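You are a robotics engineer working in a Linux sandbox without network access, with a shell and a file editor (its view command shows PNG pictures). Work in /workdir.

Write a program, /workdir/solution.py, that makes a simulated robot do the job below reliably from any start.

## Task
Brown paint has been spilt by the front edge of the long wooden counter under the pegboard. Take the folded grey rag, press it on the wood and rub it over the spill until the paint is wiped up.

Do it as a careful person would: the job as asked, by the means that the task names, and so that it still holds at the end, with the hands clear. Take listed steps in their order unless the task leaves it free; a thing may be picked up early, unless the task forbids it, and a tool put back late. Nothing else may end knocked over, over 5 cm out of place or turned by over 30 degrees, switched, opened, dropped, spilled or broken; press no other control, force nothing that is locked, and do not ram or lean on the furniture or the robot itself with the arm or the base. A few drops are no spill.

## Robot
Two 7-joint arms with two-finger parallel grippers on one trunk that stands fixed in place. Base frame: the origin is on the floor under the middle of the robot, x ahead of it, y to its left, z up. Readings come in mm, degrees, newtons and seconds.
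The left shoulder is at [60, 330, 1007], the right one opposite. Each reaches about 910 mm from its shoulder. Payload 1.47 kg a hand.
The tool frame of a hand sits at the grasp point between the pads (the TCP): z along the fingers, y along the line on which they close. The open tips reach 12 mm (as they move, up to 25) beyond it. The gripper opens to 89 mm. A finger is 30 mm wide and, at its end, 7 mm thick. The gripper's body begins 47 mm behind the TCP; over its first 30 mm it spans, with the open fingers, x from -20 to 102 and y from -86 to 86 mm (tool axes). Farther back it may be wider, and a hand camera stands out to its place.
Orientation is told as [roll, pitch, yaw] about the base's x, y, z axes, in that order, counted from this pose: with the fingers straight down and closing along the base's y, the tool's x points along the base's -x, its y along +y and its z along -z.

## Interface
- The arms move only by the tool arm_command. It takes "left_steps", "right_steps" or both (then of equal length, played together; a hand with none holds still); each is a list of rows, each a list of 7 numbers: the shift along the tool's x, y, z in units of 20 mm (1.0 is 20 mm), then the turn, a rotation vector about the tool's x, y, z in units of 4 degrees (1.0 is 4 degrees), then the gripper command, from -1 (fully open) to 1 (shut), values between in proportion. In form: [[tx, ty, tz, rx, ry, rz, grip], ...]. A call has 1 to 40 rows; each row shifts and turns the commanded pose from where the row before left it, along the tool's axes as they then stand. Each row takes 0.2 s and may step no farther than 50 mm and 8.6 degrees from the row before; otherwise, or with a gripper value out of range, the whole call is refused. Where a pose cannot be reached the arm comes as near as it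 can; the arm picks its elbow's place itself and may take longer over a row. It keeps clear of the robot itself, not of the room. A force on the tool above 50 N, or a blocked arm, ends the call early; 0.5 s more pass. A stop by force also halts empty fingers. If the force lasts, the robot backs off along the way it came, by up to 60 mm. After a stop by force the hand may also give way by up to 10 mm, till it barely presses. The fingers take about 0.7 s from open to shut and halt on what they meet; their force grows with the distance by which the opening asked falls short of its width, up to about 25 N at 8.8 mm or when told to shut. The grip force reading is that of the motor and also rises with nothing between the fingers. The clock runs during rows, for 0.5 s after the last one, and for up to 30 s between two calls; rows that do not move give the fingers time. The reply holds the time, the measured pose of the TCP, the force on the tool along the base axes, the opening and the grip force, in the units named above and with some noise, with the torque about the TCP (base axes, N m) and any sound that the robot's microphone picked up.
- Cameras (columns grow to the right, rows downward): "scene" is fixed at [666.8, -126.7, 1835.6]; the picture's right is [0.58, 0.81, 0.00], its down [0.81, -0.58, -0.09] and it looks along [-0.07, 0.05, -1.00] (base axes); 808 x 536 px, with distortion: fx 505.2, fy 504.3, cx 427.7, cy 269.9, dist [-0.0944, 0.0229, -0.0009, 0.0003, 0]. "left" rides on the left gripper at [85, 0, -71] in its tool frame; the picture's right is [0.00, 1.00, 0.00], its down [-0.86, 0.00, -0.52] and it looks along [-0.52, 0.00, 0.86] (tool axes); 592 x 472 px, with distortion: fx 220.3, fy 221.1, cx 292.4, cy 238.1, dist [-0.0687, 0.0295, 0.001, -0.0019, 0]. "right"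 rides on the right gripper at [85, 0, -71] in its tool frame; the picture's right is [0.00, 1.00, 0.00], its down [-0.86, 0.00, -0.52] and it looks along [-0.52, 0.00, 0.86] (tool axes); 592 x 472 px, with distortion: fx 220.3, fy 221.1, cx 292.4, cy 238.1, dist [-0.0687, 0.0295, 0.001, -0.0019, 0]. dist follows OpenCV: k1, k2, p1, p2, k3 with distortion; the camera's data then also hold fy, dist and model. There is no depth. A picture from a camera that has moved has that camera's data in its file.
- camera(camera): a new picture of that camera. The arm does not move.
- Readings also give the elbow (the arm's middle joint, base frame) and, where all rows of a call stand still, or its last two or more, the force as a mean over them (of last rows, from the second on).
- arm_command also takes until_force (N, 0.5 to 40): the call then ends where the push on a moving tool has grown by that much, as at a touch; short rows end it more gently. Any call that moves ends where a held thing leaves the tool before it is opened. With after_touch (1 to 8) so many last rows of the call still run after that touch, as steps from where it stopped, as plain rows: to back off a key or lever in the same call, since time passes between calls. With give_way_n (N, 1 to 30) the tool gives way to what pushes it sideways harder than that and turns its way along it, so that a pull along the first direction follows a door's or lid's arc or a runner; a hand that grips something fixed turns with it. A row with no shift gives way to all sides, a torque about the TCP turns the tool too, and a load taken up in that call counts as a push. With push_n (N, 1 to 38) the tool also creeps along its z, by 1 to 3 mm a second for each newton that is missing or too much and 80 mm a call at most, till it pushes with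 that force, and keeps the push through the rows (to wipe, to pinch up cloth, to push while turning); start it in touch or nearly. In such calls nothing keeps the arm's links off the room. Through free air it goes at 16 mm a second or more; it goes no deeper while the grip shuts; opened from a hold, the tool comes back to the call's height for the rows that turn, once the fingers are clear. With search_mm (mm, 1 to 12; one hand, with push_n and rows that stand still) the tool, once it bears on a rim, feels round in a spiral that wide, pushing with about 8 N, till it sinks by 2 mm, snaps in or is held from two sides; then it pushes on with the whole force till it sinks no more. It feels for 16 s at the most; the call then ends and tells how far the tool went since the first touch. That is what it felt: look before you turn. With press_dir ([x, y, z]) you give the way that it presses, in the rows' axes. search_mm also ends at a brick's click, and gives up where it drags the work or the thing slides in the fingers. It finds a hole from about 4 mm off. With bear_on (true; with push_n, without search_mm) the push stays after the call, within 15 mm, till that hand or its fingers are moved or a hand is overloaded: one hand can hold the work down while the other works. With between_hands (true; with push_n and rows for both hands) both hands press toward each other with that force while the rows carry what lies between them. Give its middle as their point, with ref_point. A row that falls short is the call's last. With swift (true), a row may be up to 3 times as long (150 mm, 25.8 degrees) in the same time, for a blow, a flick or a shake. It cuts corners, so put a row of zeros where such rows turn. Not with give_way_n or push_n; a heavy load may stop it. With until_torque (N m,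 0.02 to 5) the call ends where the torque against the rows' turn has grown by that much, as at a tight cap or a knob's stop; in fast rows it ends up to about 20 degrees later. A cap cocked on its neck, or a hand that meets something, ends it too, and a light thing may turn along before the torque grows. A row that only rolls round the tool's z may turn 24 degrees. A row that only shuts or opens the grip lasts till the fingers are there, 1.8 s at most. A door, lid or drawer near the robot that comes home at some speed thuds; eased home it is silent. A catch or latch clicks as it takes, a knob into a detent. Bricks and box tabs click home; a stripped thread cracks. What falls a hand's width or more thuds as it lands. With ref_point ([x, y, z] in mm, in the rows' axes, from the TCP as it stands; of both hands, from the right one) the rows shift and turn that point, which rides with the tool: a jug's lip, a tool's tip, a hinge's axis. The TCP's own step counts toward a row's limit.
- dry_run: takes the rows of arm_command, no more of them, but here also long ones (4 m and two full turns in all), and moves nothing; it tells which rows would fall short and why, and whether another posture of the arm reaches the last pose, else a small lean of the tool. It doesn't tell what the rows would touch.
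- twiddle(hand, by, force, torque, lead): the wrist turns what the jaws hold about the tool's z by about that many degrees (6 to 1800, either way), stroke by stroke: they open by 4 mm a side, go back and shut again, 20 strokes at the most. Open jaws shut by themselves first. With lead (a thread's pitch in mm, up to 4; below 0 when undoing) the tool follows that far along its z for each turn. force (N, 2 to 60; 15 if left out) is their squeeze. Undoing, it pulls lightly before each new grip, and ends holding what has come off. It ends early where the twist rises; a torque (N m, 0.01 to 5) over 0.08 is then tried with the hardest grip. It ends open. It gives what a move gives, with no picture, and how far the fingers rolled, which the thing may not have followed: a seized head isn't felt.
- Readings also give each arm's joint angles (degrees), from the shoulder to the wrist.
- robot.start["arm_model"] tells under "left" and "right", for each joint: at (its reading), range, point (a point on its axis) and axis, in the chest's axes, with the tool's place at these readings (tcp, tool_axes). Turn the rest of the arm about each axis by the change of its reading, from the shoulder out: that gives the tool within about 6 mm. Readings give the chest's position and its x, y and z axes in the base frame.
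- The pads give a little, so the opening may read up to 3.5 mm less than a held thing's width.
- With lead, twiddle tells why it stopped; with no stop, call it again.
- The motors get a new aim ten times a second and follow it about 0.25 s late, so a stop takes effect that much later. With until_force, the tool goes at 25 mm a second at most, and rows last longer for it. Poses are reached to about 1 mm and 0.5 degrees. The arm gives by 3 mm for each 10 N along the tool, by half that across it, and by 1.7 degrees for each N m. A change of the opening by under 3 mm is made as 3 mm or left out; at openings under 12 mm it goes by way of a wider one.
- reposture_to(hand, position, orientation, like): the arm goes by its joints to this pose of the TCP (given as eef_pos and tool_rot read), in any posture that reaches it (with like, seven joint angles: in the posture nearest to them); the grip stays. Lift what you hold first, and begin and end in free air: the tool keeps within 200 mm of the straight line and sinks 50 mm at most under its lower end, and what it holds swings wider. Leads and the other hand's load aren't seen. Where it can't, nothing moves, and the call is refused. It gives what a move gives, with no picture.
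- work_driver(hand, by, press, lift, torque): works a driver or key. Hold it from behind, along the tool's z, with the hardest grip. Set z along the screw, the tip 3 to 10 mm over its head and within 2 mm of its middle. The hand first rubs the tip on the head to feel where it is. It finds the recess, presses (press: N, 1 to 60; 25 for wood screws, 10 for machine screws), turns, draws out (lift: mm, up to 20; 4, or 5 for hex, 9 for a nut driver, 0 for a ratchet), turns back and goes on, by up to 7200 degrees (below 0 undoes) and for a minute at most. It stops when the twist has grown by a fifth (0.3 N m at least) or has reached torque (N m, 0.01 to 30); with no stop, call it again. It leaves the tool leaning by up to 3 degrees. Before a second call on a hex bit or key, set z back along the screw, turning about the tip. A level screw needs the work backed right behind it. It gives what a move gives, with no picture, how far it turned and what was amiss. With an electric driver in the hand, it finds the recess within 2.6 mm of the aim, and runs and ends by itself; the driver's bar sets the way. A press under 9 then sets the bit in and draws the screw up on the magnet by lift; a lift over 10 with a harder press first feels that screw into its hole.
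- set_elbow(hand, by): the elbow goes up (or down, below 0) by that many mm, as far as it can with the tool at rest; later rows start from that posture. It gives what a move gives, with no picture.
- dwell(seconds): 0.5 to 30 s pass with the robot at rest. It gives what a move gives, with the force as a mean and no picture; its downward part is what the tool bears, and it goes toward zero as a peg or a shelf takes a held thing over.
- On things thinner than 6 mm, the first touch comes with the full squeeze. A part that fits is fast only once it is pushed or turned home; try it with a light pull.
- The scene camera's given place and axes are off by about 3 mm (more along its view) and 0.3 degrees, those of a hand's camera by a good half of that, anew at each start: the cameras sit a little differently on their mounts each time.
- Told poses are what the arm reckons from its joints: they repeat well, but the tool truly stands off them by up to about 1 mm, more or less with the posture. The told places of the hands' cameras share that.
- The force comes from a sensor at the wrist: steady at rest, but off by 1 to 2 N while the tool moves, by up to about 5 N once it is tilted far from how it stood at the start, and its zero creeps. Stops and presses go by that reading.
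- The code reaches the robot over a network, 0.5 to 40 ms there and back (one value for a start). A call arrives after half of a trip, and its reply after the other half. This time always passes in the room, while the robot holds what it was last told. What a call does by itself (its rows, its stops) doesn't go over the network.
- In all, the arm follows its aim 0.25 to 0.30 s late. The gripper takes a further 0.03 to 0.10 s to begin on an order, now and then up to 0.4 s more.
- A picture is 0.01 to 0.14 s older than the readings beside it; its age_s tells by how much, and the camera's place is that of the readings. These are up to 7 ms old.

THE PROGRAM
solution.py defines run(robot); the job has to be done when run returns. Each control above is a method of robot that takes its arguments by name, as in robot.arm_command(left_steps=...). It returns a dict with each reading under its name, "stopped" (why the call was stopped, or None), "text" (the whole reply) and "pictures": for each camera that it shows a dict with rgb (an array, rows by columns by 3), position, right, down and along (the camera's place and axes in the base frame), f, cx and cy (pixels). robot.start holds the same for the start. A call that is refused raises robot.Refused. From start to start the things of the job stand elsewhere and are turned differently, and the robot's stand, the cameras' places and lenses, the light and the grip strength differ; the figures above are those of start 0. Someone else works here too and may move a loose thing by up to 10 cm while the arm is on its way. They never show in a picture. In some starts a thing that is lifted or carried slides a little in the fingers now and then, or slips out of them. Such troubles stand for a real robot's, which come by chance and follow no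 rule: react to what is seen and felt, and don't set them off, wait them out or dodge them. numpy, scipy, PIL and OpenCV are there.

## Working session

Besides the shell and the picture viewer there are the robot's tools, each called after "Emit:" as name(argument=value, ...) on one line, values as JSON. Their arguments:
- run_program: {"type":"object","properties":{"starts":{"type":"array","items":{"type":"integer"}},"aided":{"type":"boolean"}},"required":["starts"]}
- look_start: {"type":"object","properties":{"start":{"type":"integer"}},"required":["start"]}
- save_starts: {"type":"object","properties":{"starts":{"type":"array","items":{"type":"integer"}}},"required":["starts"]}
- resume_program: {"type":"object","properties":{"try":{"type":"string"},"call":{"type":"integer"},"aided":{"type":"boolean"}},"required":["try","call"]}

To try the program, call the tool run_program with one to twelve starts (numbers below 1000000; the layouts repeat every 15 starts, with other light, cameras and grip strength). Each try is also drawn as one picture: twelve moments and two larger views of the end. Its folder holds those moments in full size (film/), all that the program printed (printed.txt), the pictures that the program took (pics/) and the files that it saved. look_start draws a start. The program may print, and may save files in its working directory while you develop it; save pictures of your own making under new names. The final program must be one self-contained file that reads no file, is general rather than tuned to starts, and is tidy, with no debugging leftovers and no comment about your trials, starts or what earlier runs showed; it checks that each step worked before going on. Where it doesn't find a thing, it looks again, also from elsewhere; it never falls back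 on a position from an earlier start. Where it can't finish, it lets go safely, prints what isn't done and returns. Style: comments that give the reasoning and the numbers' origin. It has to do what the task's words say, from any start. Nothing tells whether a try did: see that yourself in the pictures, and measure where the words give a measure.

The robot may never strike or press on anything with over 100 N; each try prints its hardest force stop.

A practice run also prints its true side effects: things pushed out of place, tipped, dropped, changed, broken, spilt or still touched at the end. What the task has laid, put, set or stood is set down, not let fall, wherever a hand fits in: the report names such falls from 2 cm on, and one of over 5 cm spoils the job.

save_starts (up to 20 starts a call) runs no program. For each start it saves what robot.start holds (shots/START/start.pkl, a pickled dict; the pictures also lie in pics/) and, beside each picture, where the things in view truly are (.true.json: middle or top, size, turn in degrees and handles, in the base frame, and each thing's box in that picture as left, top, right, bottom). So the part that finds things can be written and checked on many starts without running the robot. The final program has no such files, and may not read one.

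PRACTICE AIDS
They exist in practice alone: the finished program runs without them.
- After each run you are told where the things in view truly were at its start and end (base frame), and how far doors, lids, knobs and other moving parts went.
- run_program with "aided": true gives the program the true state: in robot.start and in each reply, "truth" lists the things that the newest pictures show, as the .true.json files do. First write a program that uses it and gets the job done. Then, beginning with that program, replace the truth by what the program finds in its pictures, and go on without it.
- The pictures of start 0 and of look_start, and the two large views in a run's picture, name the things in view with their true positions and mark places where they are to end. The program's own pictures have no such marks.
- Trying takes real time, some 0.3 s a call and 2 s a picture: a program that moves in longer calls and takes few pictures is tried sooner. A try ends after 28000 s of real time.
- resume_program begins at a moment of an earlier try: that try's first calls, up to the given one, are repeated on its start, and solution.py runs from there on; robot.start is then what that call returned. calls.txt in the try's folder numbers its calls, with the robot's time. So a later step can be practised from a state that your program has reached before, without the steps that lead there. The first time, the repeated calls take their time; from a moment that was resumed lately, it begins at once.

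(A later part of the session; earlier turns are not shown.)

View /workdir/dev/o.png

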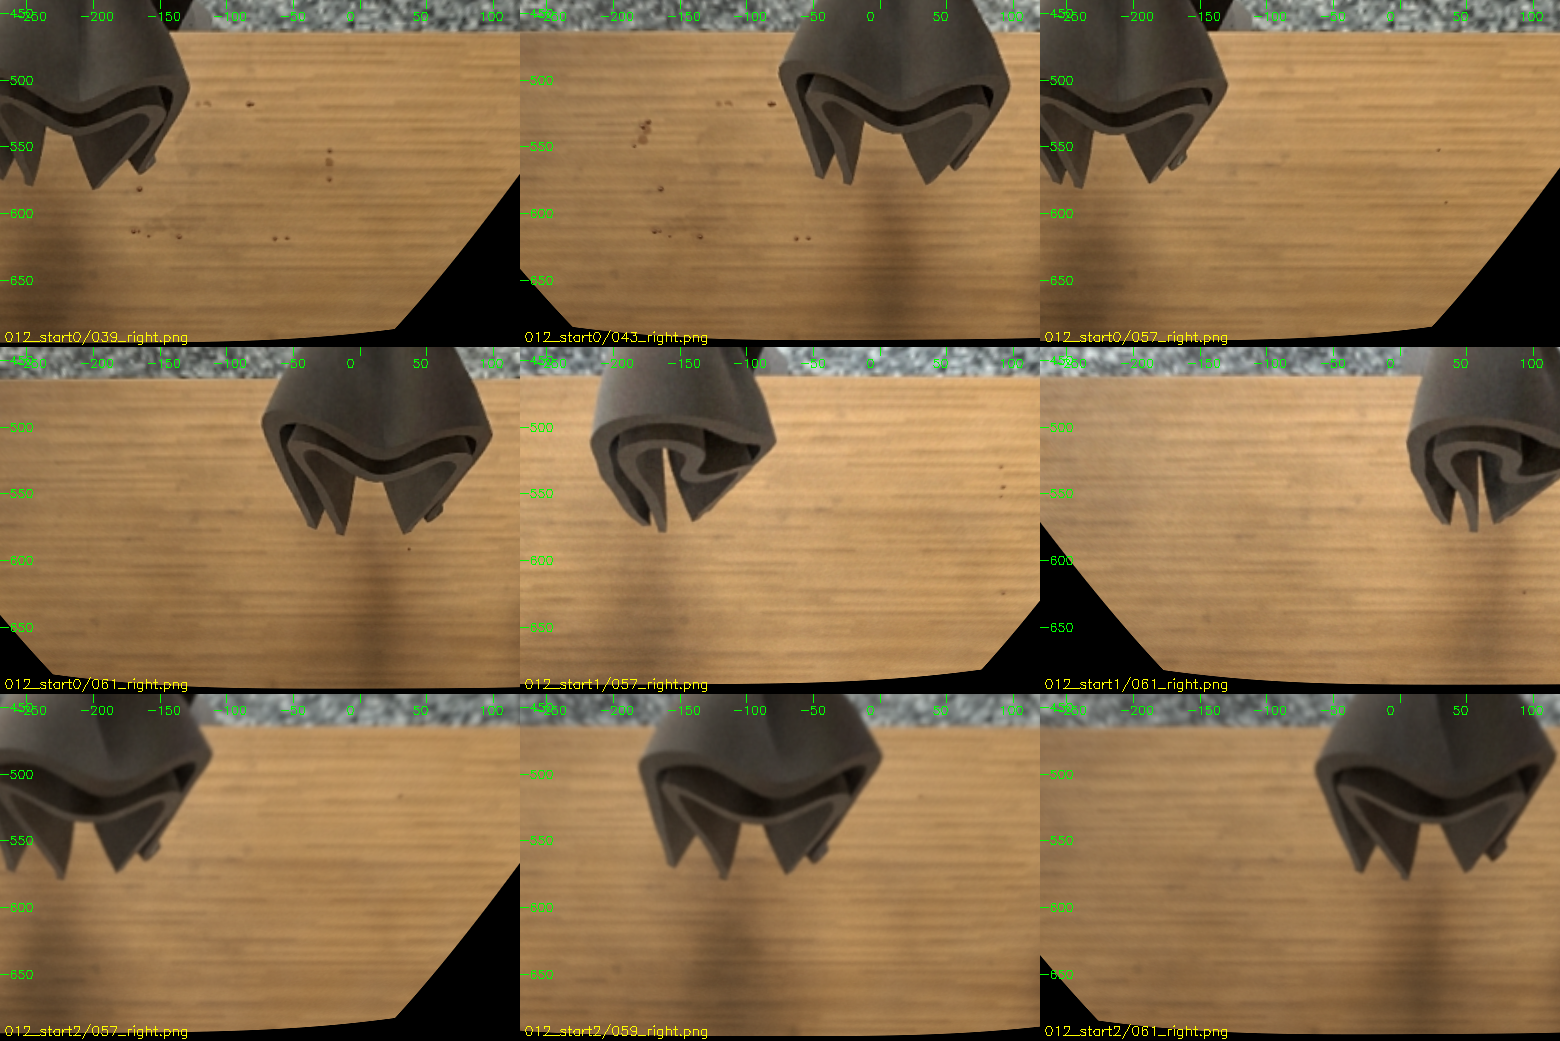

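Emit:
run_program(starts=[3,4,5,6,7,8,9,10,11,12,13,14])

```text
start 3: the program ran to its end; ended at 125 s after 54 calls; force stops 0; side effects: none; picture: runs/013_start3/film.png
truly, at the start (base frame, mm): grey rag middle [901.0, -190.0, 906.0], its own corners [[962.0, -68.0, 903.0], [958.0, -69.0, 909.0], [955.0, -310.0, 909.0], [960.0, -309.0, 903.0]], 53% lying open; wire wheel middle [680.0, -420.0, 1050.0], turned to 0.0 degrees (shut 0.0, open 360.0); drill feed lever middle [752.0, 116.0, 1441.0], turned to -0.0 degrees (shut 0.0, open 120.0)
truly, at the end (base frame, mm): grey rag middle [699.0, -176.0, 912.0], its own corners [[753.0, -105.0, 908.0], [754.0, -111.0, 914.0], [760.0, -152.0, 903.0], [757.0, -118.0, 903.0]], 28% lying open; wire wheel middle [680.0, -420.0, 1050.0], turned to 0.0 degrees (shut 0.0, open 360.0)
truly, parts that move: wire wheel turns from 0 (shut) to 360 (open) degrees: 0 at the start, 0 to 0 on the way, 0 at the end; drill feed lever turns from 0 (shut) to 120 (open) degrees: -0 at the start, -0 to -0 on the way, -0 at the end; buffer switch turns from 0 (shut) to 50 (open) degrees: -0 at the start, -0 to -0 on the way, -0 at the end; buffing drawer slides from 0 (shut) to 340 (open) mm: 0 at the start, 0 to 0 on the way, 0 at the end; sandpaper drawer slides from 0 (shut) to 340 (open) mm: -0 at the start, -0 to -0 on the way, -0 at the end
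down n=40 p=[525.0, -240.0, 940.0] r=[-0.0, 1.0, -180.0] F=[-0.1, 0.3, 3.4] w=12.0 el=[122.0, -319.0, 1298.0] stopped in row 37 (right hand): the force on the tool changed by as much as was asked; the commanded pose now lies on the row's line, as far along as the tool got
#38 t=79.1 touch<lay_down n=0 p=[525.0, -240.0, 940.0] r=[-0.0, 0.0, -180.0] F=[0.8, 0.8, 2.6] w=12.0 el=[123.0, -319.0, 1298.0] 
#39 t=87.7 press<rub n=40 p=[563.0, -150.0, 937.0] r=[-1.0, 1.0, -180.0] F=[-0.1, 3.6, 12.1] w=12.0 el=[173.0, -298.0, 1281.0] 
#40 t=96.3 press<rub n=40 p=[632.0, -54.0, 937.0] r=[-1.0, 1.0, -180.0] F=[0.2, 3.6, 10.5] w=12.0 el=[252.0, -253.0, 1221.0] 
#41 t=100.6 press<rub n=19 p=[634.0, -236.0, 937.0] r=[-1.0, 1.0, -180.0] F=[1.2, 3.7, 11.2] w=12.0 el=[218.0, -312.0, 1259.0] 
#42 t=103.0 move<lift n=5 p=[634.0, -238.0, 1050.0] r=[1.0, -1.0, -180.0] F=[-0.1, -0.3, -0.3] w=12.0 el=[218.0, -310.0, 1258.0] 
#43 t=104.5 move<look_for_paint n=4 p=[529.0, -260.0, 1090.0] r=[0.0, 0.0, -180.0] F=[0.1, 0.2, 0.0] w=12.0 el=[108.0, -322.0, 1301.0] 
#44 camera right picture<look_for_paint<wipe
#45 t=106.2 move<look_for_paint n=4 p=[528.0, -148.0, 1090.0] r=[0.0, 0.0, -179.0] F=[0.3, 0.2, -1.0] w=12.0 el=[134.0, -305.0, 1294.0] 
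#46 camera right picture<look_for_paint<wipe
#47 t=107.7 move<look_for_paint n=4 p=[529.0, -34.0, 1091.0] r=[-0.0, 0.0, -180.0] F=[0.4, -0.5, 0.0] w=12.0 el=[180.0, -272.0, 1273.0] 
#48 camera right picture<look_for_paint<wipe
After pass 2, 0 mm2 of paint show.
#49 t=110.4 move<lay_down n=6 p=[694.0, -78.0, 1050.0] r=[0.0, 10.0, -180.0] F=[0.4, -0.1, -0.1] w=12.0 el=[272.0, -253.0, 1201.0] 
#50 t=118.4 touch<lay_down n=40 p=[697.0, -211.0, 940.0] r=[-0.0, -0.0, -180.0] F=[-0.4, 0.6, 3.1] w=12.0 el=[281.0, -305.0, 1205.0] stopped in row 37 (right hand): the force on the tool changed by as much as was asked; the commanded pose now lies on the row's line, as far along as the tool got
#51 t=119.4 touch<lay_down n=0 p=[696.0, -212.0, 940.0] r=[-0.0, 0.0, -180.0] F=[0.5, 0.6, 3.1] w=12.0 el=[280.0, -305.0, 1206.0] 
#52 t=120.6 open<let_go n=1 p=[696.0, -211.0, 939.0] r=[0.0, -0.0, -179.0] F=[-0.4, -0.2, 0.8] w=57.7 el=[282.0, -304.0, 1204.0] 
#53 t=122.2 move<lift n=5 p=[695.0, -211.0, 1058.0] r=[-0.0, 4.0, 180.0] F=[0.4, -0.1, -0.5] w=57.7 el=[270.0, -300.0, 1216.0] 
#54 t=125.4 move<stand_back n=9 p=[464.0, -231.0, 1140.0] r=[0.0, 0.0, -180.0] F=[0.0, -0.2, -0.2] w=57.7 el=[55.0, -321.0, 1305.0] 
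The paint is wiped up and the rag lies on the counter.

start 4: the program ran to its end; ended at 125 s after 54 calls; force stops 0; side effects: none; picture: runs/013_start4/film.png
truly, at the start (base frame, mm): grey rag middle [901.0, -141.0, 906.0], its own corners [[962.0, -19.0, 903.0], [958.0, -20.0, 909.0], [955.0, -260.0, 909.0], [959.0, -260.0, 903.0]], 53% lying open; drill chuck middle [735.0, 250.0, 1224.0], turned to 0.0 degrees (shut 0.0, open 360.0); wire wheel middle [680.0, -370.0, 1050.0], turned to 0.0 degrees (shut 0.0, open 360.0)
truly, at the end (base frame, mm): grey rag middle [698.0, -129.0, 912.0], its own corners [[752.0, -56.0, 903.0], [753.0, -59.0, 909.0], [764.0, -114.0, 903.0], [764.0, -89.0, 903.0]], 29% lying open; wire wheel middle [680.0, -370.0, 1050.0], turned to 0.0 degrees (shut 0.0, open 360.0); drill chuck middle [735.0, 250.0, 1224.0], turned to 0.0 degrees (shut 0.0, open 360.0)
truly, parts that move: drill chuck turns from 0 (shut) to 360 (open) degrees: 0 at the start, 0 to 0 on the way, 0 at the end; wire wheel turns from 0 (shut) to 360 (open) degrees: 0 at the start, 0 to 0 on the way, 0 at the end; buffer switch turns from 0 (shut) to 50 (open) degrees: -0 at the start, -0 to -0 on the way, -0 at the end; buffing drawer slides from 0 (shut) to 340 (open) mm: 0 at the start, 0 to 0 on the way, 0 at the end; sandpaper drawer slides from 0 (shut) to 340 (open) mm: -0 at the start, -0 to -0 on the way, -0 at the end; drill feed lever turns from 0 (shut) to 120 (open) degrees: -0 at the start, -0 to -0 on the way, -0 at the end
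3 touch<lay_down n=40 p=[522.0, -190.0, 940.0] r=[-0.0, 0.0, 180.0] F=[-0.4, 1.3, 3.0] w=13.2 el=[129.0, -310.0, 1296.0] stopped in row 37 (right hand): the force on the tool changed by as much as was asked; the commanded pose now lies on the row's line, as far along as the tool got
#38 t=81.4 touch<lay_down n=0 p=[522.0, -190.0, 940.0] r=[-0.0, 0.0, 180.0] F=[0.3, 1.1, 2.6] w=13.2 el=[129.0, -310.0, 1296.0] 
#39 t=89.9 press<rub n=40 p=[559.0, -100.0, 936.0] r=[-1.0, 1.0, -180.0] F=[-0.2, 4.4, 12.6] w=13.2 el=[182.0, -283.0, 1274.0] 
#40 t=98.5 press<rub n=40 p=[628.0, 6.0, 936.0] r=[-1.0, 0.0, -180.0] F=[-0.3, 3.6, 10.8] w=13.2 el=[264.0, -223.0, 1195.0] 
#41 t=103.0 press<rub n=20 p=[630.0, -188.0, 936.0] r=[-1.0, 1.0, -180.0] F=[-0.3, 3.8, 12.1] w=13.2 el=[221.0, -296.0, 1255.0] 
#42 t=104.6 move<lift n=5 p=[629.0, -190.0, 1048.0] r=[1.0, -1.0, -180.0] F=[-0.4, -0.3, -0.8] w=13.2 el=[221.0, -294.0, 1255.0] 
#43 t=106.1 move<look_for_paint n=4 p=[526.0, -212.0, 1088.0] r=[-0.0, 0.0, 180.0] F=[-0.5, 0.0, 0.0] w=12.7 el=[113.0, -317.0, 1300.0] 
#44 camera right picture<look_for_paint<wipe
#45 t=107.5 move<look_for_paint n=4 p=[526.0, -99.0, 1087.0] r=[0.0, 0.0, 180.0] F=[-0.1, -0.1, -0.5] w=12.7 el=[149.0, -293.0, 1289.0] 
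#46 camera right picture<look_for_paint<wipe
#47 t=109.2 move<look_for_paint n=4 p=[525.0, 18.0, 1088.0] r=[0.0, 0.0, 180.0] F=[-0.1, -0.1, -0.3] w=12.7 el=[199.0, -245.0, 1256.0] 
#48 camera right picture<look_for_paint<wipe
After pass 2, 4 mm2 of paint show.
#49 t=111.3 move<lay_down n=7 p=[694.0, -32.0, 1047.0] r=[-0.0, 14.0, -180.0] F=[-0.2, 0.3, -0.2] w=12.7 el=[268.0, -234.0, 1196.0] 
#50 t=119.2 touch<lay_down n=40 p=[693.0, -160.0, 940.0] r=[0.0, 0.0, 180.0] F=[-0.6, 1.1, 2.4] w=13.2 el=[284.0, -284.0, 1198.0] stopped in row 37 (right hand): the force on the tool changed by as much as was asked; the commanded pose now lies on the row's line, as far along as the tool got
#51 t=120.2 touch<lay_down n=0 p=[692.0, -160.0, 940.0] r=[0.0, 0.0, 180.0] F=[0.4, 0.8, 2.8] w=12.7 el=[283.0, -284.0, 1199.0] 
#52 t=121.3 open<let_go n=1 p=[692.0, -161.0, 939.0] r=[0.0, 0.0, 180.0] F=[-0.3, -0.3, 1.1] w=57.1 el=[283.0, -284.0, 1199.0] 
#53 t=122.8 move<lift n=4 p=[692.0, -161.0, 1057.0] r=[-0.0, 4.0, 180.0] F=[0.2, 0.2, 0.6] w=57.1 el=[279.0, -279.0, 1201.0] 
#54 t=125.3 move<stand_back n=9 p=[461.0, -180.0, 1138.0] r=[0.0, 0.0, 180.0] F=[-0.4, 0.1, 0.4] w=57.1 el=[66.0, -320.0, 1304.0] 
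The paint is wiped up and the rag lies on the counter.

start 5: the program ran to its end; ended at 123 s after 54 calls; force stops 0; side effects: none; picture: runs/013_start5/film.png
truly, at the start (base frame, mm): grey rag middle [901.0, -141.0, 906.0], its own corners [[962.0, -19.0, 903.0], [958.0, -20.0, 909.0], [955.0, -260.0, 909.0], [959.0, -260.0, 903.0]], 53% lying open; wire wheel middle [680.0, -370.0, 1050.0], turned to 0.0 degrees (shut 0.0, open 360.0); buffer switch middle [597.0, -520.0, 939.0], turned to -0.0 degrees (shut 0.0, open 50.0); drill chuck middle [735.0, 250.0, 1224.0], turned to 0.0 degrees (shut 0.0, open 360.0); drill quill middle [735.0, 250.0, 1303.0], slid to -0.0 (shut 0.0, open 66.0)
truly, at the end (base frame, mm): grey rag middle [700.0, -128.0, 912.0], its own corners [[757.0, -62.0, 905.0], [759.0, -63.0, 911.0], [766.0, -108.0, 903.0], [764.0, -78.0, 903.0]], 29% lying open; wire wheel middle [680.0, -370.0, 1050.0], turned to 0.0 degrees (shut 0.0, open 360.0); drill chuck middle [735.0, 250.0, 1224.0], turned to 0.0 degrees (shut 0.0, open 360.0); buffer switch middle [597.0, -520.0, 939.0], turned to -0.0 degrees (shut 0.0, open 50.0); drill quill middle [735.0, 250.0, 1303.0], slid to -0.0 (shut 0.0, open 66.0)
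truly, parts that move: wire wheel turns from 0 (shut) to 360 (open) degrees: 0 at the start, 0 to 0 on the way, 0 at the end; buffer switch turns from 0 (shut) to 50 (open) degrees: -0 at the start, -0 to -0 on the way, -0 at the end; drill chuck turns from 0 (shut) to 360 (open) degrees: 0 at the start, 0 to 0 on the way, 0 at the end; drill quill slides from 0 (shut) to 66 (open) mm: -0 at the start, -0 to -0 on the way, -0 at the end; buffing drawer slides from 0 (shut) to 340 (open) mm: 0 at the start, 0 to 0 on the way, 0 at the end; sandpaper drawer slides from 0 (shut) to 340 (open) mm: -0 at the start, -0 to -0 on the way, -0 at the end; drill feed lever turns from 0 (shut) to 120 (open) degrees: -0 at the start, -0 to -0 on the way, -0 at the end
77.2 touch<lay_down n=40 p=[524.0, -212.0, 940.0] r=[-0.0, 0.0, 180.0] F=[-0.6, 0.6, 3.0] w=12.7 el=[125.0, -308.0, 1297.0] stopped in row 37 (right hand): the force on the tool changed by as much as was asked; the commanded pose now lies on the row's line, as far along as the tool got
#38 t=78.2 touch<lay_down n=0 p=[524.0, -212.0, 940.0] r=[0.0, 0.0, 180.0] F=[0.8, 0.5, 2.4] w=12.7 el=[125.0, -308.0, 1297.0] 
#39 t=86.8 press<rub n=40 p=[562.0, -82.0, 937.0] r=[-0.0, 1.0, 180.0] F=[-0.5, 4.4, 11.6] w=12.7 el=[180.0, -257.0, 1269.0] 
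#40 t=95.3 press<rub n=40 p=[605.0, 12.0, 937.0] r=[-0.0, 0.0, 180.0] F=[-3.8, -2.0, 13.2] w=12.3 el=[237.0, -206.0, 1212.0] 
#41 t=100.7 press<rub n=24 p=[635.0, -188.0, 937.0] r=[-0.0, 1.0, 180.0] F=[0.7, 3.6, 10.9] w=12.7 el=[220.0, -275.0, 1252.0] 
#42 t=102.4 move<lift n=5 p=[634.0, -190.0, 1050.0] r=[0.0, -1.0, 180.0] F=[0.0, 0.2, -0.3] w=12.7 el=[222.0, -278.0, 1251.0] 
#43 t=103.9 move<look_for_paint n=4 p=[530.0, -212.0, 1090.0] r=[0.0, -0.0, -180.0] F=[0.1, -0.3, 0.1] w=12.7 el=[119.0, -314.0, 1298.0] 
#44 camera right picture<look_for_paint<wipe
#45 t=105.4 move<look_for_paint n=4 p=[530.0, -100.0, 1091.0] r=[0.0, 0.0, -180.0] F=[0.1, -0.4, -0.2] w=12.7 el=[147.0, -285.0, 1288.0] 
#46 camera right picture<look_for_paint<wipe
#47 t=107.0 move<look_for_paint n=4 p=[529.0, 15.0, 1089.0] r=[-0.0, -0.0, -180.0] F=[0.4, 0.0, -0.6] w=12.7 el=[194.0, -233.0, 1255.0] 
#48 camera right picture<look_for_paint<wipe
After pass 2, 0 mm2 of paint show.
#49 t=109.0 move<lay_down n=6 p=[697.0, -31.0, 1051.0] r=[-0.0, 14.0, -180.0] F=[0.0, 0.1, -0.7] w=12.3 el=[265.0, -221.0, 1193.0] 
#50 t=117.0 touch<lay_down n=40 p=[697.0, -160.0, 941.0] r=[0.0, -0.0, 180.0] F=[-0.3, 0.5, 2.9] w=12.3 el=[284.0, -268.0, 1193.0] stopped in row 37 (right hand): the force on the tool changed by as much as was asked; the commanded pose now lies on the row's line, as far along as the tool got
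#51 t=118.0 touch<lay_down n=0 p=[696.0, -160.0, 941.0] r=[0.0, 0.0, 180.0] F=[0.7, 0.0, 2.6] w=12.3 el=[283.0, -268.0, 1194.0] 
#52 t=119.1 open<let_go n=1 p=[696.0, -160.0, 940.0] r=[0.0, -0.0, 180.0] F=[0.3, -0.7, 0.8] w=57.2 el=[283.0, -268.0, 1194.0] 
#53 t=120.8 move<lift n=5 p=[697.0, -161.0, 1061.0] r=[-0.0, 6.0, 180.0] F=[0.5, 0.3, 0.3] w=57.2 el=[270.0, -270.0, 1209.0] 
#54 t=123.3 move<stand_back n=9 p=[465.0, -184.0, 1140.0] r=[0.0, 0.0, -180.0] F=[-0.1, 0.2, 0.2] w=57.2 el=[73.0, -325.0, 1304.0] 
The paint is wiped up and the rag lies on the counter.

start 6: the program ran to its end; ended at 124 s after 54 calls; force stops 0; side effects: none; picture: runs/013_start6/film.png
truly, at the start (base frame, mm): grey rag middle [901.0, -141.0, 906.0], its own corners [[962.0, -19.0, 903.0], [958.0, -20.0, 909.0], [955.0, -260.0, 909.0], [959.0, -260.0, 903.0]], 53% lying open; wire wheel middle [680.0, -370.0, 1050.0], turned to 0.0 degrees (shut 0.0, open 360.0); buffer switch middle [597.0, -520.0, 939.0], turned to -0.0 degrees (shut 0.0, open 50.0); drill chuck middle [735.0, 250.0, 1224.0], turned to 0.0 degrees (shut 0.0, open 360.0)
truly, at the end (base frame, mm): grey rag middle [699.0, -128.0, 912.0], its own corners [[752.0, -56.0, 903.0], [753.0, -61.0, 910.0], [764.0, -105.0, 903.0], [763.0, -80.0, 903.0]], 28% lying open; wire wheel middle [680.0, -370.0, 1050.0], turned to 0.0 degrees (shut 0.0, open 360.0); drill chuck middle [735.0, 250.0, 1224.0], turned to 0.0 degrees (shut 0.0, open 360.0)
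truly, parts that move: wire wheel turns from 0 (shut) to 360 (open) degrees: 0 at the start, 0 to 0 on the way, 0 at the end; buffer switch turns from 0 (shut) to 50 (open) degrees: -0 at the start, -0 to -0 on the way, -0 at the end; drill chuck turns from 0 (shut) to 360 (open) degrees: 0 at the start, 0 to 0 on the way, 0 at the end; buffing drawer slides from 0 (shut) to 340 (open) mm: 0 at the start, 0 to 0 on the way, 0 at the end; sandpaper drawer slides from 0 (shut) to 340 (open) mm: -0 at the start, -0 to -0 on the way, -0 at the end; drill feed lever turns from 0 (shut) to 120 (open) degrees: -0 at the start, -0 to -0 on the way, -0 at the end
 t=78.0 touch<lay_down n=40 p=[525.0, -188.0, 940.0] r=[0.0, 0.0, -180.0] F=[0.0, 0.4, 2.7] w=12.6 el=[130.0, -299.0, 1295.0] stopped in row 37 (right hand): the force on the tool changed by as much as was asked; the commanded pose now lies on the row's line, as far along as the tool got
#38 t=79.0 touch<lay_down n=0 p=[525.0, -188.0, 940.0] r=[0.0, 0.0, -180.0] F=[0.0, 0.5, 2.3] w=12.6 el=[130.0, -300.0, 1295.0] 
#39 t=87.5 press<rub n=40 p=[562.0, -102.0, 936.0] r=[-0.0, 1.0, -180.0] F=[0.2, 4.1, 12.0] w=12.6 el=[174.0, -259.0, 1273.0] 
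#40 t=96.1 press<rub n=40 p=[632.0, -3.0, 936.0] r=[-0.0, 1.0, -180.0] F=[-0.2, 3.7, 10.5] w=12.6 el=[251.0, -203.0, 1196.0] 
#41 t=100.5 press<rub n=19 p=[633.0, -188.0, 936.0] r=[-0.0, 1.0, -180.0] F=[-0.3, 3.9, 11.5] w=12.6 el=[219.0, -270.0, 1252.0] 
#42 t=102.1 move<lift n=5 p=[633.0, -189.0, 1049.0] r=[1.0, -1.0, 180.0] F=[-0.1, 0.2, -0.7] w=12.6 el=[222.0, -273.0, 1250.0] 
#43 t=103.4 move<look_for_paint n=4 p=[529.0, -209.0, 1090.0] r=[0.0, 0.0, 180.0] F=[0.3, 0.0, -0.5] w=12.6 el=[117.0, -314.0, 1299.0] 
#44 camera right picture<look_for_paint<wipe
#45 t=105.1 move<look_for_paint n=4 p=[530.0, -99.0, 1090.0] r=[-0.0, 0.0, 180.0] F=[0.2, 0.1, -0.3] w=12.6 el=[147.0, -282.0, 1288.0] 
#46 camera right picture<look_for_paint<wipe
#47 t=106.7 move<look_for_paint n=4 p=[529.0, 19.0, 1089.0] r=[-0.0, 0.0, 180.0] F=[0.2, 0.1, -0.3] w=12.6 el=[192.0, -228.0, 1253.0] 
#48 camera right picture<look_for_paint<wipe
After pass 2, 3 mm2 of paint show.
#49 t=109.4 move<lay_down n=6 p=[696.0, -28.0, 1050.0] r=[0.0, 14.0, -180.0] F=[0.4, -0.2, 0.0] w=12.6 el=[267.0, -216.0, 1188.0] 
#50 t=117.5 touch<lay_down n=40 p=[698.0, -162.0, 941.0] r=[0.0, 0.0, -180.0] F=[0.0, 0.8, 3.0] w=12.6 el=[282.0, -261.0, 1193.0] stopped in row 38 (right hand): the force on the tool changed by as much as was asked; the commanded pose now lies on the row's line, as far along as the tool got
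#51 t=118.5 touch<lay_down n=0 p=[698.0, -162.0, 940.0] r=[0.0, 0.0, -180.0] F=[-0.3, 0.6, 3.0] w=12.6 el=[282.0, -261.0, 1193.0] 
#52 t=119.7 open<let_go n=1 p=[697.0, -162.0, 939.0] r=[0.0, 0.0, -180.0] F=[0.2, -0.4, 0.7] w=57.7 el=[282.0, -261.0, 1193.0] 
#53 t=121.2 move<lift n=5 p=[697.0, -161.0, 1059.0] r=[-0.0, 6.0, 180.0] F=[0.2, 0.1, 0.0] w=57.7 el=[267.0, -264.0, 1210.0] 
#54 t=124.4 move<stand_back n=9 p=[466.0, -180.0, 1139.0] r=[0.0, 0.0, 180.0] F=[0.3, -0.1, 0.2] w=57.7 el=[74.0, -328.0, 1304.0] 
The paint is wiped up and the rag lies on the counter.

start 7: the program ran to its end; ended at 122 s after 54 calls; force stops 0; side effects: none; picture: runs/013_start7/film.png
truly, at the start (base frame, mm): grey rag middle [901.0, -141.0, 906.0], its own corners [[962.0, -19.0, 903.0], [958.0, -20.0, 909.0], [955.0, -260.0, 909.0], [959.0, -260.0, 903.0]], 53% lying open; drill chuck middle [735.0, 250.0, 1224.0], turned to 0.0 degrees (shut 0.0, open 360.0); wire wheel middle [680.0, -370.0, 1050.0], turned to 0.0 degrees (shut 0.0, open 360.0); drill quill middle [735.0, 250.0, 1303.0], slid to -0.0 (shut 0.0, open 66.0)
truly, at the end (base frame, mm): grey rag middle [702.0, -127.0, 913.0], its own corners [[766.0, -67.0, 907.0], [761.0, -74.0, 923.0], [768.0, -112.0, 903.0], [765.0, -77.0, 903.0]], 28% lying open; wire wheel middle [680.0, -370.0, 1050.0], turned to 0.0 degrees (shut 0.0, open 360.0); drill chuck middle [735.0, 250.0, 1224.0], turned to 0.0 degrees (shut 0.0, open 360.0); drill quill middle [735.0, 250.0, 1303.0], slid to -0.0 (shut 0.0, open 66.0)
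truly, parts that move: drill chuck turns from 0 (shut) to 360 (open) degrees: 0 at the start, 0 to 0 on the way, 0 at the end; wire wheel turns from 0 (shut) to 360 (open) degrees: 0 at the start, 0 to 0 on the way, 0 at the end; drill quill slides from 0 (shut) to 66 (open) mm: -0 at the start, -0 to -0 on the way, -0 at the end; buffer switch turns from 0 (shut) to 50 (open) degrees: -0 at the start, -0 to -0 on the way, -0 at the end; buffing drawer slides from 0 (shut) to 340 (open) mm: 0 at the start, 0 to 0 on the way, 0 at the end; sandpaper drawer slides from 0 (shut) to 340 (open) mm: -0 at the start, -0 to -0 on the way, -0 at the end; drill feed lever turns from 0 (shut) to 120 (open) degrees: -0 at the start, -0 to -0 on the way, -0 at the end
ouch<lay_down n=40 p=[524.0, -194.0, 941.0] r=[0.0, -0.0, 180.0] F=[0.1, 0.3, 3.1] w=14.0 el=[131.0, -311.0, 1295.0] stopped in row 37 (right hand): the force on the tool changed by as much as was asked; the commanded pose now lies on the row's line, as far along as the tool got
#38 t=77.6 touch<lay_down n=0 p=[523.0, -194.0, 941.0] r=[0.0, -0.0, 180.0] F=[0.8, 0.6, 2.7] w=14.0 el=[130.0, -311.0, 1296.0] 
#39 t=86.1 press<rub n=40 p=[558.0, -102.0, 936.0] r=[-0.0, 0.0, -180.0] F=[0.3, 3.9, 12.3] w=14.0 el=[183.0, -285.0, 1274.0] 
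#40 t=94.6 press<rub n=40 p=[619.0, 11.0, 936.0] r=[-0.0, 0.0, -180.0] F=[-3.9, -0.3, 11.9] w=14.0 el=[262.0, -223.0, 1198.0] 
#41 t=99.6 press<rub n=22 p=[630.0, -190.0, 936.0] r=[-0.0, 0.0, -180.0] F=[-0.1, 3.9, 11.9] w=14.0 el=[222.0, -299.0, 1255.0] 
#42 t=101.1 move<lift n=5 p=[630.0, -193.0, 1050.0] r=[1.0, -1.0, 180.0] F=[0.5, -0.3, -0.8] w=14.0 el=[223.0, -297.0, 1254.0] 
#43 t=102.4 move<look_for_paint n=4 p=[527.0, -215.0, 1090.0] r=[0.0, -0.0, 180.0] F=[0.4, -0.1, -0.6] w=14.0 el=[115.0, -317.0, 1299.0] 
#44 camera right picture<look_for_paint<wipe
#45 t=103.9 move<look_for_paint n=4 p=[526.0, -101.0, 1091.0] r=[-0.0, 0.0, -180.0] F=[-0.2, 0.0, -0.4] w=14.0 el=[147.0, -295.0, 1289.0] 
#46 camera right picture<look_for_paint<wipe
#47 t=105.3 move<look_for_paint n=4 p=[527.0, 13.0, 1091.0] r=[-0.0, 0.0, -180.0] F=[0.1, -0.5, 0.3] w=14.0 el=[199.0, -248.0, 1257.0] 
#48 camera right picture<look_for_paint<wipe
After pass 2, 0 mm2 of paint show.
#49 t=107.5 move<lay_down n=6 p=[695.0, -34.0, 1048.0] r=[0.0, 14.0, -180.0] F=[-0.3, 0.5, 0.3] w=14.0 el=[271.0, -234.0, 1193.0] 
#50 t=115.6 touch<lay_down n=40 p=[696.0, -164.0, 939.0] r=[0.0, 0.0, 180.0] F=[-0.1, 0.2, 3.2] w=14.0 el=[287.0, -286.0, 1195.0] stopped in row 38 (right hand): the force on the tool changed by as much as was asked; the commanded pose now lies on the row's line, as far along as the tool got
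#51 t=116.6 touch<lay_down n=0 p=[695.0, -164.0, 939.0] r=[0.0, 0.0, 180.0] F=[0.6, -0.3, 2.9] w=14.0 el=[286.0, -286.0, 1196.0] 
#52 t=117.7 open<let_go n=1 p=[695.0, -164.0, 938.0] r=[0.0, -0.0, 180.0] F=[-0.3, -0.1, 0.9] w=58.4 el=[287.0, -286.0, 1195.0] 
#53 t=119.2 move<lift n=5 p=[695.0, -164.0, 1059.0] r=[-0.0, 6.0, -180.0] F=[-0.2, 0.1, 0.0] w=58.0 el=[273.0, -284.0, 1210.0] 
#54 t=121.7 move<stand_back n=9 p=[462.0, -184.0, 1140.0] r=[0.0, 1.0, 180.0] F=[-0.2, -0.1, 0.6] w=58.4 el=[64.0, -319.0, 1304.0] 
The paint is wiped up and the rag lies on the counter.

start 8: the program ran to its end; ended at 122 s after 54 calls; force stops 0; side effects: none; picture: runs/013_start8/film.png
truly, at the start (base frame, mm): grey rag middle [901.0, -141.0, 906.0], its own corners [[962.0, -19.0, 903.0], [958.0, -20.0, 909.0], [955.0, -260.0, 909.0], [959.0, -260.0, 903.0]], 53% lying open; wire wheel middle [680.0, -370.0, 1050.0], turned to 0.0 degrees (shut 0.0, open 360.0)
truly, at the end (base frame, mm): grey rag middle [700.0, -128.0, 912.0], its own corners [[761.0, -69.0, 903.0], [758.0, -63.0, 907.0], [766.0, -108.0, 903.0], [766.0, -83.0, 903.0]], 29% lying open; wire wheel middle [680.0, -370.0, 1050.0], turned to 0.0 degrees (shut 0.0, open 360.0)
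truly, parts that move: wire wheel turns from 0 (shut) to 360 (open) degrees: 0 at the start, 0 to 0 on the way, 0 at the end; buffer switch turns from 0 (shut) to 50 (open) degrees: -0 at the start, -0 to -0 on the way, -0 at the end; buffing drawer slides from 0 (shut) to 340 (open) mm: 0 at the start, 0 to 0 on the way, 0 at the end; sandpaper drawer slides from 0 (shut) to 340 (open) mm: -0 at the start, -0 to -0 on the way, -0 at the end; drill feed lever turns from 0 (shut) to 120 (open) degrees: -0 at the start, -0 to -0 on the way, -0 at the end
7.7 touch<lay_down n=40 p=[525.0, -191.0, 942.0] r=[-0.0, 0.0, -180.0] F=[0.0, 0.7, 3.2] w=11.9 el=[131.0, -309.0, 1295.0] stopped in row 37 (right hand): the force on the tool changed by as much as was asked; the commanded pose now lies on the row's line, as far along as the tool got
#38 t=78.7 touch<lay_down n=0 p=[525.0, -192.0, 943.0] r=[-0.0, 0.0, -180.0] F=[0.5, 1.0, 2.9] w=11.9 el=[130.0, -309.0, 1295.0] 
#39 t=87.2 press<rub n=40 p=[562.0, -102.0, 939.0] r=[-1.0, 1.0, -180.0] F=[0.1, 4.1, 12.3] w=12.2 el=[182.0, -280.0, 1274.0] 
#40 t=95.7 press<rub n=40 p=[631.0, 4.0, 939.0] r=[-1.0, 0.0, -180.0] F=[-0.5, 3.4, 10.6] w=12.2 el=[264.0, -220.0, 1194.0] 
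#41 t=100.3 press<rub n=20 p=[633.0, -190.0, 939.0] r=[-1.0, 1.0, -180.0] F=[0.2, 3.8, 11.2] w=12.2 el=[223.0, -294.0, 1254.0] 
#42 t=102.2 move<lift n=5 p=[633.0, -192.0, 1051.0] r=[1.0, -1.0, -180.0] F=[0.2, 0.1, -0.1] w=11.9 el=[224.0, -292.0, 1252.0] 
#43 t=103.6 move<look_for_paint n=4 p=[531.0, -213.0, 1091.0] r=[-0.0, 0.0, 180.0] F=[0.3, 0.1, 0.0] w=11.9 el=[117.0, -316.0, 1299.0] 
#44 camera right picture<look_for_paint<wipe
#45 t=105.1 move<look_for_paint n=4 p=[530.0, -100.0, 1092.0] r=[0.0, -0.0, -180.0] F=[0.1, 0.0, -0.1] w=11.9 el=[152.0, -291.0, 1287.0] 
#46 camera right picture<look_for_paint<wipe
#47 t=106.6 move<look_for_paint n=4 p=[529.0, 15.0, 1090.0] r=[-0.0, -0.0, -180.0] F=[0.0, 0.9, -0.5] w=11.9 el=[201.0, -243.0, 1254.0] 
#48 camera right picture<look_for_paint<wipe
After pass 2, 10 mm2 of paint show.
#49 t=108.4 move<lay_down n=6 p=[698.0, -33.0, 1051.0] r=[0.0, 14.0, -180.0] F=[0.2, -0.1, -0.2] w=11.9 el=[273.0, -229.0, 1189.0] 
#50 t=116.4 touch<lay_down n=40 p=[697.0, -162.0, 942.0] r=[0.0, 0.0, 180.0] F=[0.2, 0.3, 2.7] w=11.9 el=[286.0, -281.0, 1194.0] stopped in row 37 (right hand): the force on the tool changed by as much as was asked; the commanded pose now lies on the row's line, as far along as the tool got
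#51 t=117.4 touch<lay_down n=0 p=[697.0, -162.0, 942.0] r=[0.0, 0.0, 180.0] F=[0.1, 0.3, 3.0] w=11.9 el=[286.0, -281.0, 1194.0] 
#52 t=118.5 open<let_go n=1 p=[696.0, -162.0, 941.0] r=[-0.0, 0.0, 180.0] F=[0.2, -0.2, 0.5] w=58.1 el=[285.0, -282.0, 1195.0] 
#53 t=120.0 move<lift n=4 p=[697.0, -162.0, 1060.0] r=[0.0, 6.0, -180.0] F=[0.2, 0.0, 0.3] w=58.1 el=[274.0, -279.0, 1208.0] 
#54 t=122.3 move<stand_back n=9 p=[465.0, -182.0, 1140.0] r=[0.0, 0.0, -180.0] F=[0.3, 0.0, -0.5] w=58.1 el=[69.0, -320.0, 1304.0] 
The paint is wiped up and the rag lies on the counter.

start 9: the program ran to its end; ended at 120 s after 54 calls; force stops 0; side effects: none; picture: runs/013_start9/film.png
truly, at the start (base frame, mm): grey rag middle [901.0, -191.0, 906.0], its own corners [[962.0, -69.0, 903.0], [957.0, -70.0, 909.0], [955.0, -310.0, 909.0], [959.0, -310.0, 903.0]], 53% lying open; wire wheel middle [680.0, -420.0, 1050.0], turned to 0.0 degrees (shut 0.0, open 360.0); drill chuck middle [735.0, 200.0, 1224.0], turned to 0.0 degrees (shut 0.0, open 360.0); drill quill middle [735.0, 200.0, 1303.0], slid to -0.0 (shut 0.0, open 66.0); buffer switch middle [597.0, -570.0, 939.0], turned to -0.0 degrees (shut 0.0, open 50.0)
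truly, at the end (base frame, mm): grey rag middle [699.0, -168.0, 913.0], its own corners [[762.0, -108.0, 910.0], [760.0, -113.0, 918.0], [752.0, -123.0, 903.0], [746.0, -102.0, 903.0]], 25% lying open; wire wheel middle [680.0, -420.0, 1050.0], turned to 0.0 degrees (shut 0.0, open 360.0); drill chuck middle [735.0, 200.0, 1224.0], turned to 0.0 degrees (shut 0.0, open 360.0); drill quill middle [735.0, 200.0, 1303.0], slid to -0.0 (shut 0.0, open 66.0)
truly, parts that move: wire wheel turns from 0 (shut) to 360 (open) degrees: 0 at the start, 0 to 0 on the way, 0 at the end; drill chuck turns from 0 (shut) to 360 (open) degrees: 0 at the start, 0 to 0 on the way, 0 at the end; drill quill slides from 0 (shut) to 66 (open) mm: -0 at the start, -0 to -0 on the way, -0 at the end; buffer switch turns from 0 (shut) to 50 (open) degrees: -0 at the start, -0 to -0 on the way, -0 at the end; buffing drawer slides from 0 (shut) to 340 (open) mm: 0 at the start, 0 to 0 on the way, 0 at the end; sandpaper drawer slides from 0 (shut) to 340 (open) mm: -0 at the start, -0 to -0 on the way, -0 at the end; drill feed lever turns from 0 (shut) to 120 (open) degrees: -0 at the start, -0 to -0 on the way, -0 at the end
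<lay_down n=40 p=[526.0, -239.0, 940.0] r=[-0.0, 0.0, -180.0] F=[0.9, 0.6, 3.0] w=12.8 el=[122.0, -317.0, 1298.0] stopped in row 37 (right hand): the force on the tool changed by as much as was asked; the commanded pose now lies on the row's line, as far along as the tool got
#38 t=76.0 touch<lay_down n=0 p=[526.0, -239.0, 940.0] r=[-0.0, 0.0, -180.0] F=[0.9, 0.5, 2.9] w=12.8 el=[122.0, -317.0, 1298.0] 
#39 t=84.5 press<rub n=40 p=[563.0, -148.0, 936.0] r=[-1.0, 1.0, -180.0] F=[0.7, 3.9, 11.9] w=12.8 el=[170.0, -292.0, 1281.0] 
#40 t=93.0 press<rub n=40 p=[634.0, -42.0, 936.0] r=[-1.0, 1.0, -180.0] F=[-0.5, 3.3, 11.0] w=12.8 el=[252.0, -240.0, 1216.0] 
#41 t=97.6 press<rub n=20 p=[635.0, -237.0, 936.0] r=[-1.0, 1.0, -180.0] F=[1.1, 3.6, 11.4] w=12.8 el=[217.0, -304.0, 1258.0] 
#42 t=99.3 move<lift n=5 p=[635.0, -239.0, 1049.0] r=[1.0, -1.0, -180.0] F=[0.5, 0.3, -0.5] w=12.8 el=[218.0, -303.0, 1258.0] 
#43 t=100.8 move<look_for_paint n=4 p=[530.0, -259.0, 1088.0] r=[0.0, -0.0, -180.0] F=[0.0, -0.1, 0.2] w=12.8 el=[109.0, -323.0, 1300.0] 
#44 camera right picture<look_for_paint<wipe
#45 t=102.2 move<look_for_paint n=4 p=[529.0, -147.0, 1087.0] r=[0.0, 0.0, -180.0] F=[0.3, -0.2, -0.4] w=12.8 el=[133.0, -304.0, 1294.0] 
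#46 camera right picture<look_for_paint<wipe
#47 t=104.0 move<look_for_paint n=4 p=[528.0, -32.0, 1089.0] r=[-0.0, -0.0, -180.0] F=[0.5, -0.2, -0.5] w=12.8 el=[179.0, -266.0, 1272.0] 
#48 camera right picture<look_for_paint<wipe
After pass 2, 0 mm2 of paint show.
#49 t=106.0 move<lay_down n=6 p=[697.0, -78.0, 1049.0] r=[0.0, 10.0, -180.0] F=[0.7, -0.5, -0.5] w=12.8 el=[275.0, -246.0, 1196.0] 
#50 t=113.9 touch<lay_down n=40 p=[698.0, -207.0, 940.0] r=[-0.0, 0.0, 180.0] F=[0.3, 0.4, 2.7] w=12.8 el=[280.0, -297.0, 1205.0] stopped in row 37 (right hand): the force on the tool changed by as much as was asked; the commanded pose now lies on the row's line, as far along as the tool got
#51 t=114.9 touch<lay_down n=0 p=[698.0, -208.0, 940.0] r=[-0.0, 0.0, 180.0] F=[0.9, 0.8, 2.8] w=12.8 el=[279.0, -297.0, 1206.0] 
#52 t=116.0 open<let_go n=1 p=[697.0, -207.0, 938.0] r=[-0.0, 0.0, -180.0] F=[0.4, -0.5, 0.5] w=57.6 el=[279.0, -297.0, 1206.0] 
#53 t=117.4 move<lift n=4 p=[697.0, -207.0, 1058.0] r=[-0.0, 4.0, -180.0] F=[0.7, -0.1, -0.2] w=57.6 el=[275.0, -294.0, 1209.0] 
#54 t=119.7 move<stand_back n=9 p=[464.0, -230.0, 1137.0] r=[0.0, 0.0, -180.0] F=[0.4, 0.2, -0.3] w=57.6 el=[54.0, -325.0, 1305.0] 
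The paint is wiped up and the rag lies on the counter.

start 10: the program ran to its end; ended at 125 s after 54 calls; force stops 0; side effects: none; picture: runs/013_start10/film.png
truly, at the start (base frame, mm): grey rag middle [901.0, -90.0, 906.0], its own corners [[962.0, 32.0, 903.0], [958.0, 31.0, 909.0], [955.0, -210.0, 909.0], [960.0, -209.0, 903.0]], 53% lying open; wire wheel middle [680.0, -320.0, 1050.0], turned to 0.0 degrees (shut 0.0, open 360.0); drill chuck middle [735.0, 300.0, 1224.0], turned to 0.0 degrees (shut 0.0, open 360.0); drill press switch middle [667.0, 300.0, 1384.0], turned to -0.0 degrees (shut 0.0, open 50.0); drill quill middle [735.0, 300.0, 1303.0], slid to -0.0 (shut 0.0, open 66.0)
truly, at the end (base frame, mm): grey rag middle [704.0, -76.0, 913.0], its own corners [[777.0, -27.0, 908.0], [772.0, -27.0, 915.0], [762.0, -48.0, 903.0], [755.0, -21.0, 903.0]], 27% lying open; wire wheel middle [680.0, -320.0, 1050.0], turned to 0.0 degrees (shut 0.0, open 360.0); drill press switch middle [667.0, 300.0, 1384.0], turned to -0.0 degrees (shut 0.0, open 50.0); drill chuck middle [735.0, 300.0, 1224.0], turned to 0.0 degrees (shut 0.0, open 360.0); drill quill middle [735.0, 300.0, 1303.0], slid to -0.0 (shut 0.0, open 66.0)
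truly, parts that move: wire wheel turns from 0 (shut) to 360 (open) degrees: 0 at the start, 0 to 0 on the way, 0 at the end; drill chuck turns from 0 (shut) to 360 (open) degrees: 0 at the start, 0 to 0 on the way, 0 at the end; drill press switch turns from 0 (shut) to 50 (open) degrees: -0 at the start, -0 to -0 on the way, -0 at the end; drill quill slides from 0 (shut) to 66 (open) mm: -0 at the start, -0 to -0 on the way, -0 at the end; buffer switch turns from 0 (shut) to 50 (open) degrees: -0 at the start, -0 to -0 on the way, -0 at the end; buffing drawer slides from 0 (shut) to 340 (open) mm: 0 at the start, 0 to 0 on the way, 0 at the end; sandpaper drawer slides from 0 (shut) to 340 (open) mm: -0 at the start, -0 to -0 on the way, -0 at the end; drill feed lever turns from 0 (shut) to 120 (open) degrees: -0 at the start, -0 to -0 on the way, -0 at the end
ouch<lay_down n=40 p=[527.0, -154.0, 939.0] r=[-0.0, 0.0, 180.0] F=[-0.3, 0.5, 2.7] w=13.7 el=[143.0, -302.0, 1291.0] stopped in row 37 (right hand): the force on the tool changed by as much as was asked; the commanded pose now lies on the row's line, as far along as the tool got
#38 t=81.1 touch<lay_down n=0 p=[527.0, -154.0, 939.0] r=[-0.0, 0.0, 180.0] F=[0.4, 0.2, 2.6] w=13.7 el=[143.0, -302.0, 1292.0] 
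#39 t=89.7 press<rub n=40 p=[562.0, -43.0, 935.0] r=[-1.0, 1.0, -180.0] F=[0.0, 4.3, 12.3] w=13.7 el=[202.0, -264.0, 1260.0] 
#40 t=98.2 press<rub n=40 p=[632.0, 55.0, 935.0] r=[-1.0, 1.0, 180.0] F=[-0.4, 3.8, 12.0] w=13.7 el=[281.0, -194.0, 1153.0] 
#41 t=102.7 press<rub n=20 p=[633.0, -138.0, 935.0] r=[-1.0, 1.0, 180.0] F=[-0.1, 4.1, 12.1] w=13.7 el=[233.0, -283.0, 1244.0] 
#42 t=104.3 move<lift n=5 p=[633.0, -142.0, 1050.0] r=[1.0, -1.0, 180.0] F=[-0.1, 0.1, -0.7] w=13.7 el=[240.0, -278.0, 1238.0] 
#43 t=105.8 move<look_for_paint n=4 p=[530.0, -163.0, 1090.0] r=[0.0, 0.0, 180.0] F=[-0.4, 0.0, -0.3] w=13.7 el=[130.0, -307.0, 1295.0] 
#44 camera right picture<look_for_paint<wipe
#45 t=107.2 move<look_for_paint n=4 p=[531.0, -51.0, 1092.0] r=[-0.0, 0.0, 180.0] F=[-0.1, 0.0, -0.2] w=13.7 el=[173.0, -275.0, 1277.0] 
#46 camera right picture<look_for_paint<wipe
#47 t=108.7 move<look_for_paint n=4 p=[530.0, 65.0, 1090.0] r=[0.0, 0.0, 180.0] F=[-0.1, 0.0, -0.2] w=13.7 el=[228.0, -206.0, 1219.0] 
#48 camera right picture<look_for_paint<wipe
After pass 2, 15 mm2 of paint show.
#49 t=110.7 move<lay_down n=6 p=[697.0, 18.0, 1050.0] r=[-0.0, 20.0, 180.0] F=[-0.1, -0.1, -0.8] w=13.7 el=[267.0, -212.0, 1186.0] 
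#50 t=118.7 touch<lay_down n=40 p=[700.0, -115.0, 940.0] r=[0.0, 0.0, -180.0] F=[-0.3, 0.1, 2.5] w=13.7 el=[298.0, -263.0, 1173.0] stopped in row 38 (right hand): the force on the tool changed by as much as was asked; the commanded pose now lies on the row's line, as far along as the tool got
#51 t=119.7 touch<lay_down n=0 p=[699.0, -114.0, 940.0] r=[0.0, 0.0, -180.0] F=[0.6, -0.2, 2.3] w=13.7 el=[297.0, -264.0, 1174.0] 
#52 t=120.9 open<let_go n=1 p=[699.0, -114.0, 938.0] r=[0.0, 0.0, -180.0] F=[-0.1, -0.4, 0.7] w=57.7 el=[297.0, -264.0, 1174.0] 
#53 t=122.5 move<lift n=5 p=[698.0, -114.0, 1061.0] r=[-0.0, 10.0, -180.0] F=[-0.2, 0.1, -0.1] w=58.1 el=[269.0, -265.0, 1209.0] 
#54 t=125.0 move<stand_back n=9 p=[466.0, -132.0, 1141.0] r=[0.0, 0.0, 180.0] F=[-0.5, -0.1, 0.1] w=58.1 el=[90.0, -312.0, 1303.0] 
The paint is wiped up and the rag lies on the counter.

start 11: the program ran to its end; ended at 121 s after 54 calls; force stops 0; side effects: none; picture: runs/013_start11/film.png
truly, at the start (base frame, mm): grey rag middle [901.0, -191.0, 906.0], its own corners [[962.0, -69.0, 903.0], [957.0, -70.0, 909.0], [955.0, -310.0, 909.0], [959.0, -310.0, 903.0]], 53% lying open; wire wheel middle [680.0, -420.0, 1050.0], turned to 0.0 degrees (shut 0.0, open 360.0); buffer switch middle [597.0, -570.0, 939.0], turned to -0.0 degrees (shut 0.0, open 50.0)
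truly, at the end (base frame, mm): grey rag middle [699.0, -176.0, 913.0], its own corners [[759.0, -110.0, 907.0], [759.0, -115.0, 914.0], [761.0, -157.0, 903.0], [757.0, -121.0, 903.0]], 28% lying open; wire wheel middle [680.0, -420.0, 1050.0], turned to 0.0 degrees (shut 0.0, open 360.0)
truly, parts that move: wire wheel turns from 0 (shut) to 360 (open) degrees: 0 at the start, 0 to 0 on the way, 0 at the end; buffer switch turns from 0 (shut) to 50 (open) degrees: -0 at the start, -0 to -0 on the way, -0 at the end; buffing drawer slides from 0 (shut) to 340 (open) mm: 0 at the start, 0 to 0 on the way, 0 at the end; sandpaper drawer slides from 0 (shut) to 340 (open) mm: -0 at the start, -0 to -0 on the way, -0 at the end; drill feed lever turns from 0 (shut) to 120 (open) degrees: -0 at the start, -0 to -0 on the way, -0 at the end
.7 touch<lay_down n=40 p=[524.0, -241.0, 940.0] r=[0.0, 0.0, -180.0] F=[0.0, 0.1, 3.0] w=14.1 el=[122.0, -317.0, 1298.0] stopped in row 37 (right hand): the force on the tool changed by as much as was asked; the commanded pose now lies on the row's line, as far along as the tool got
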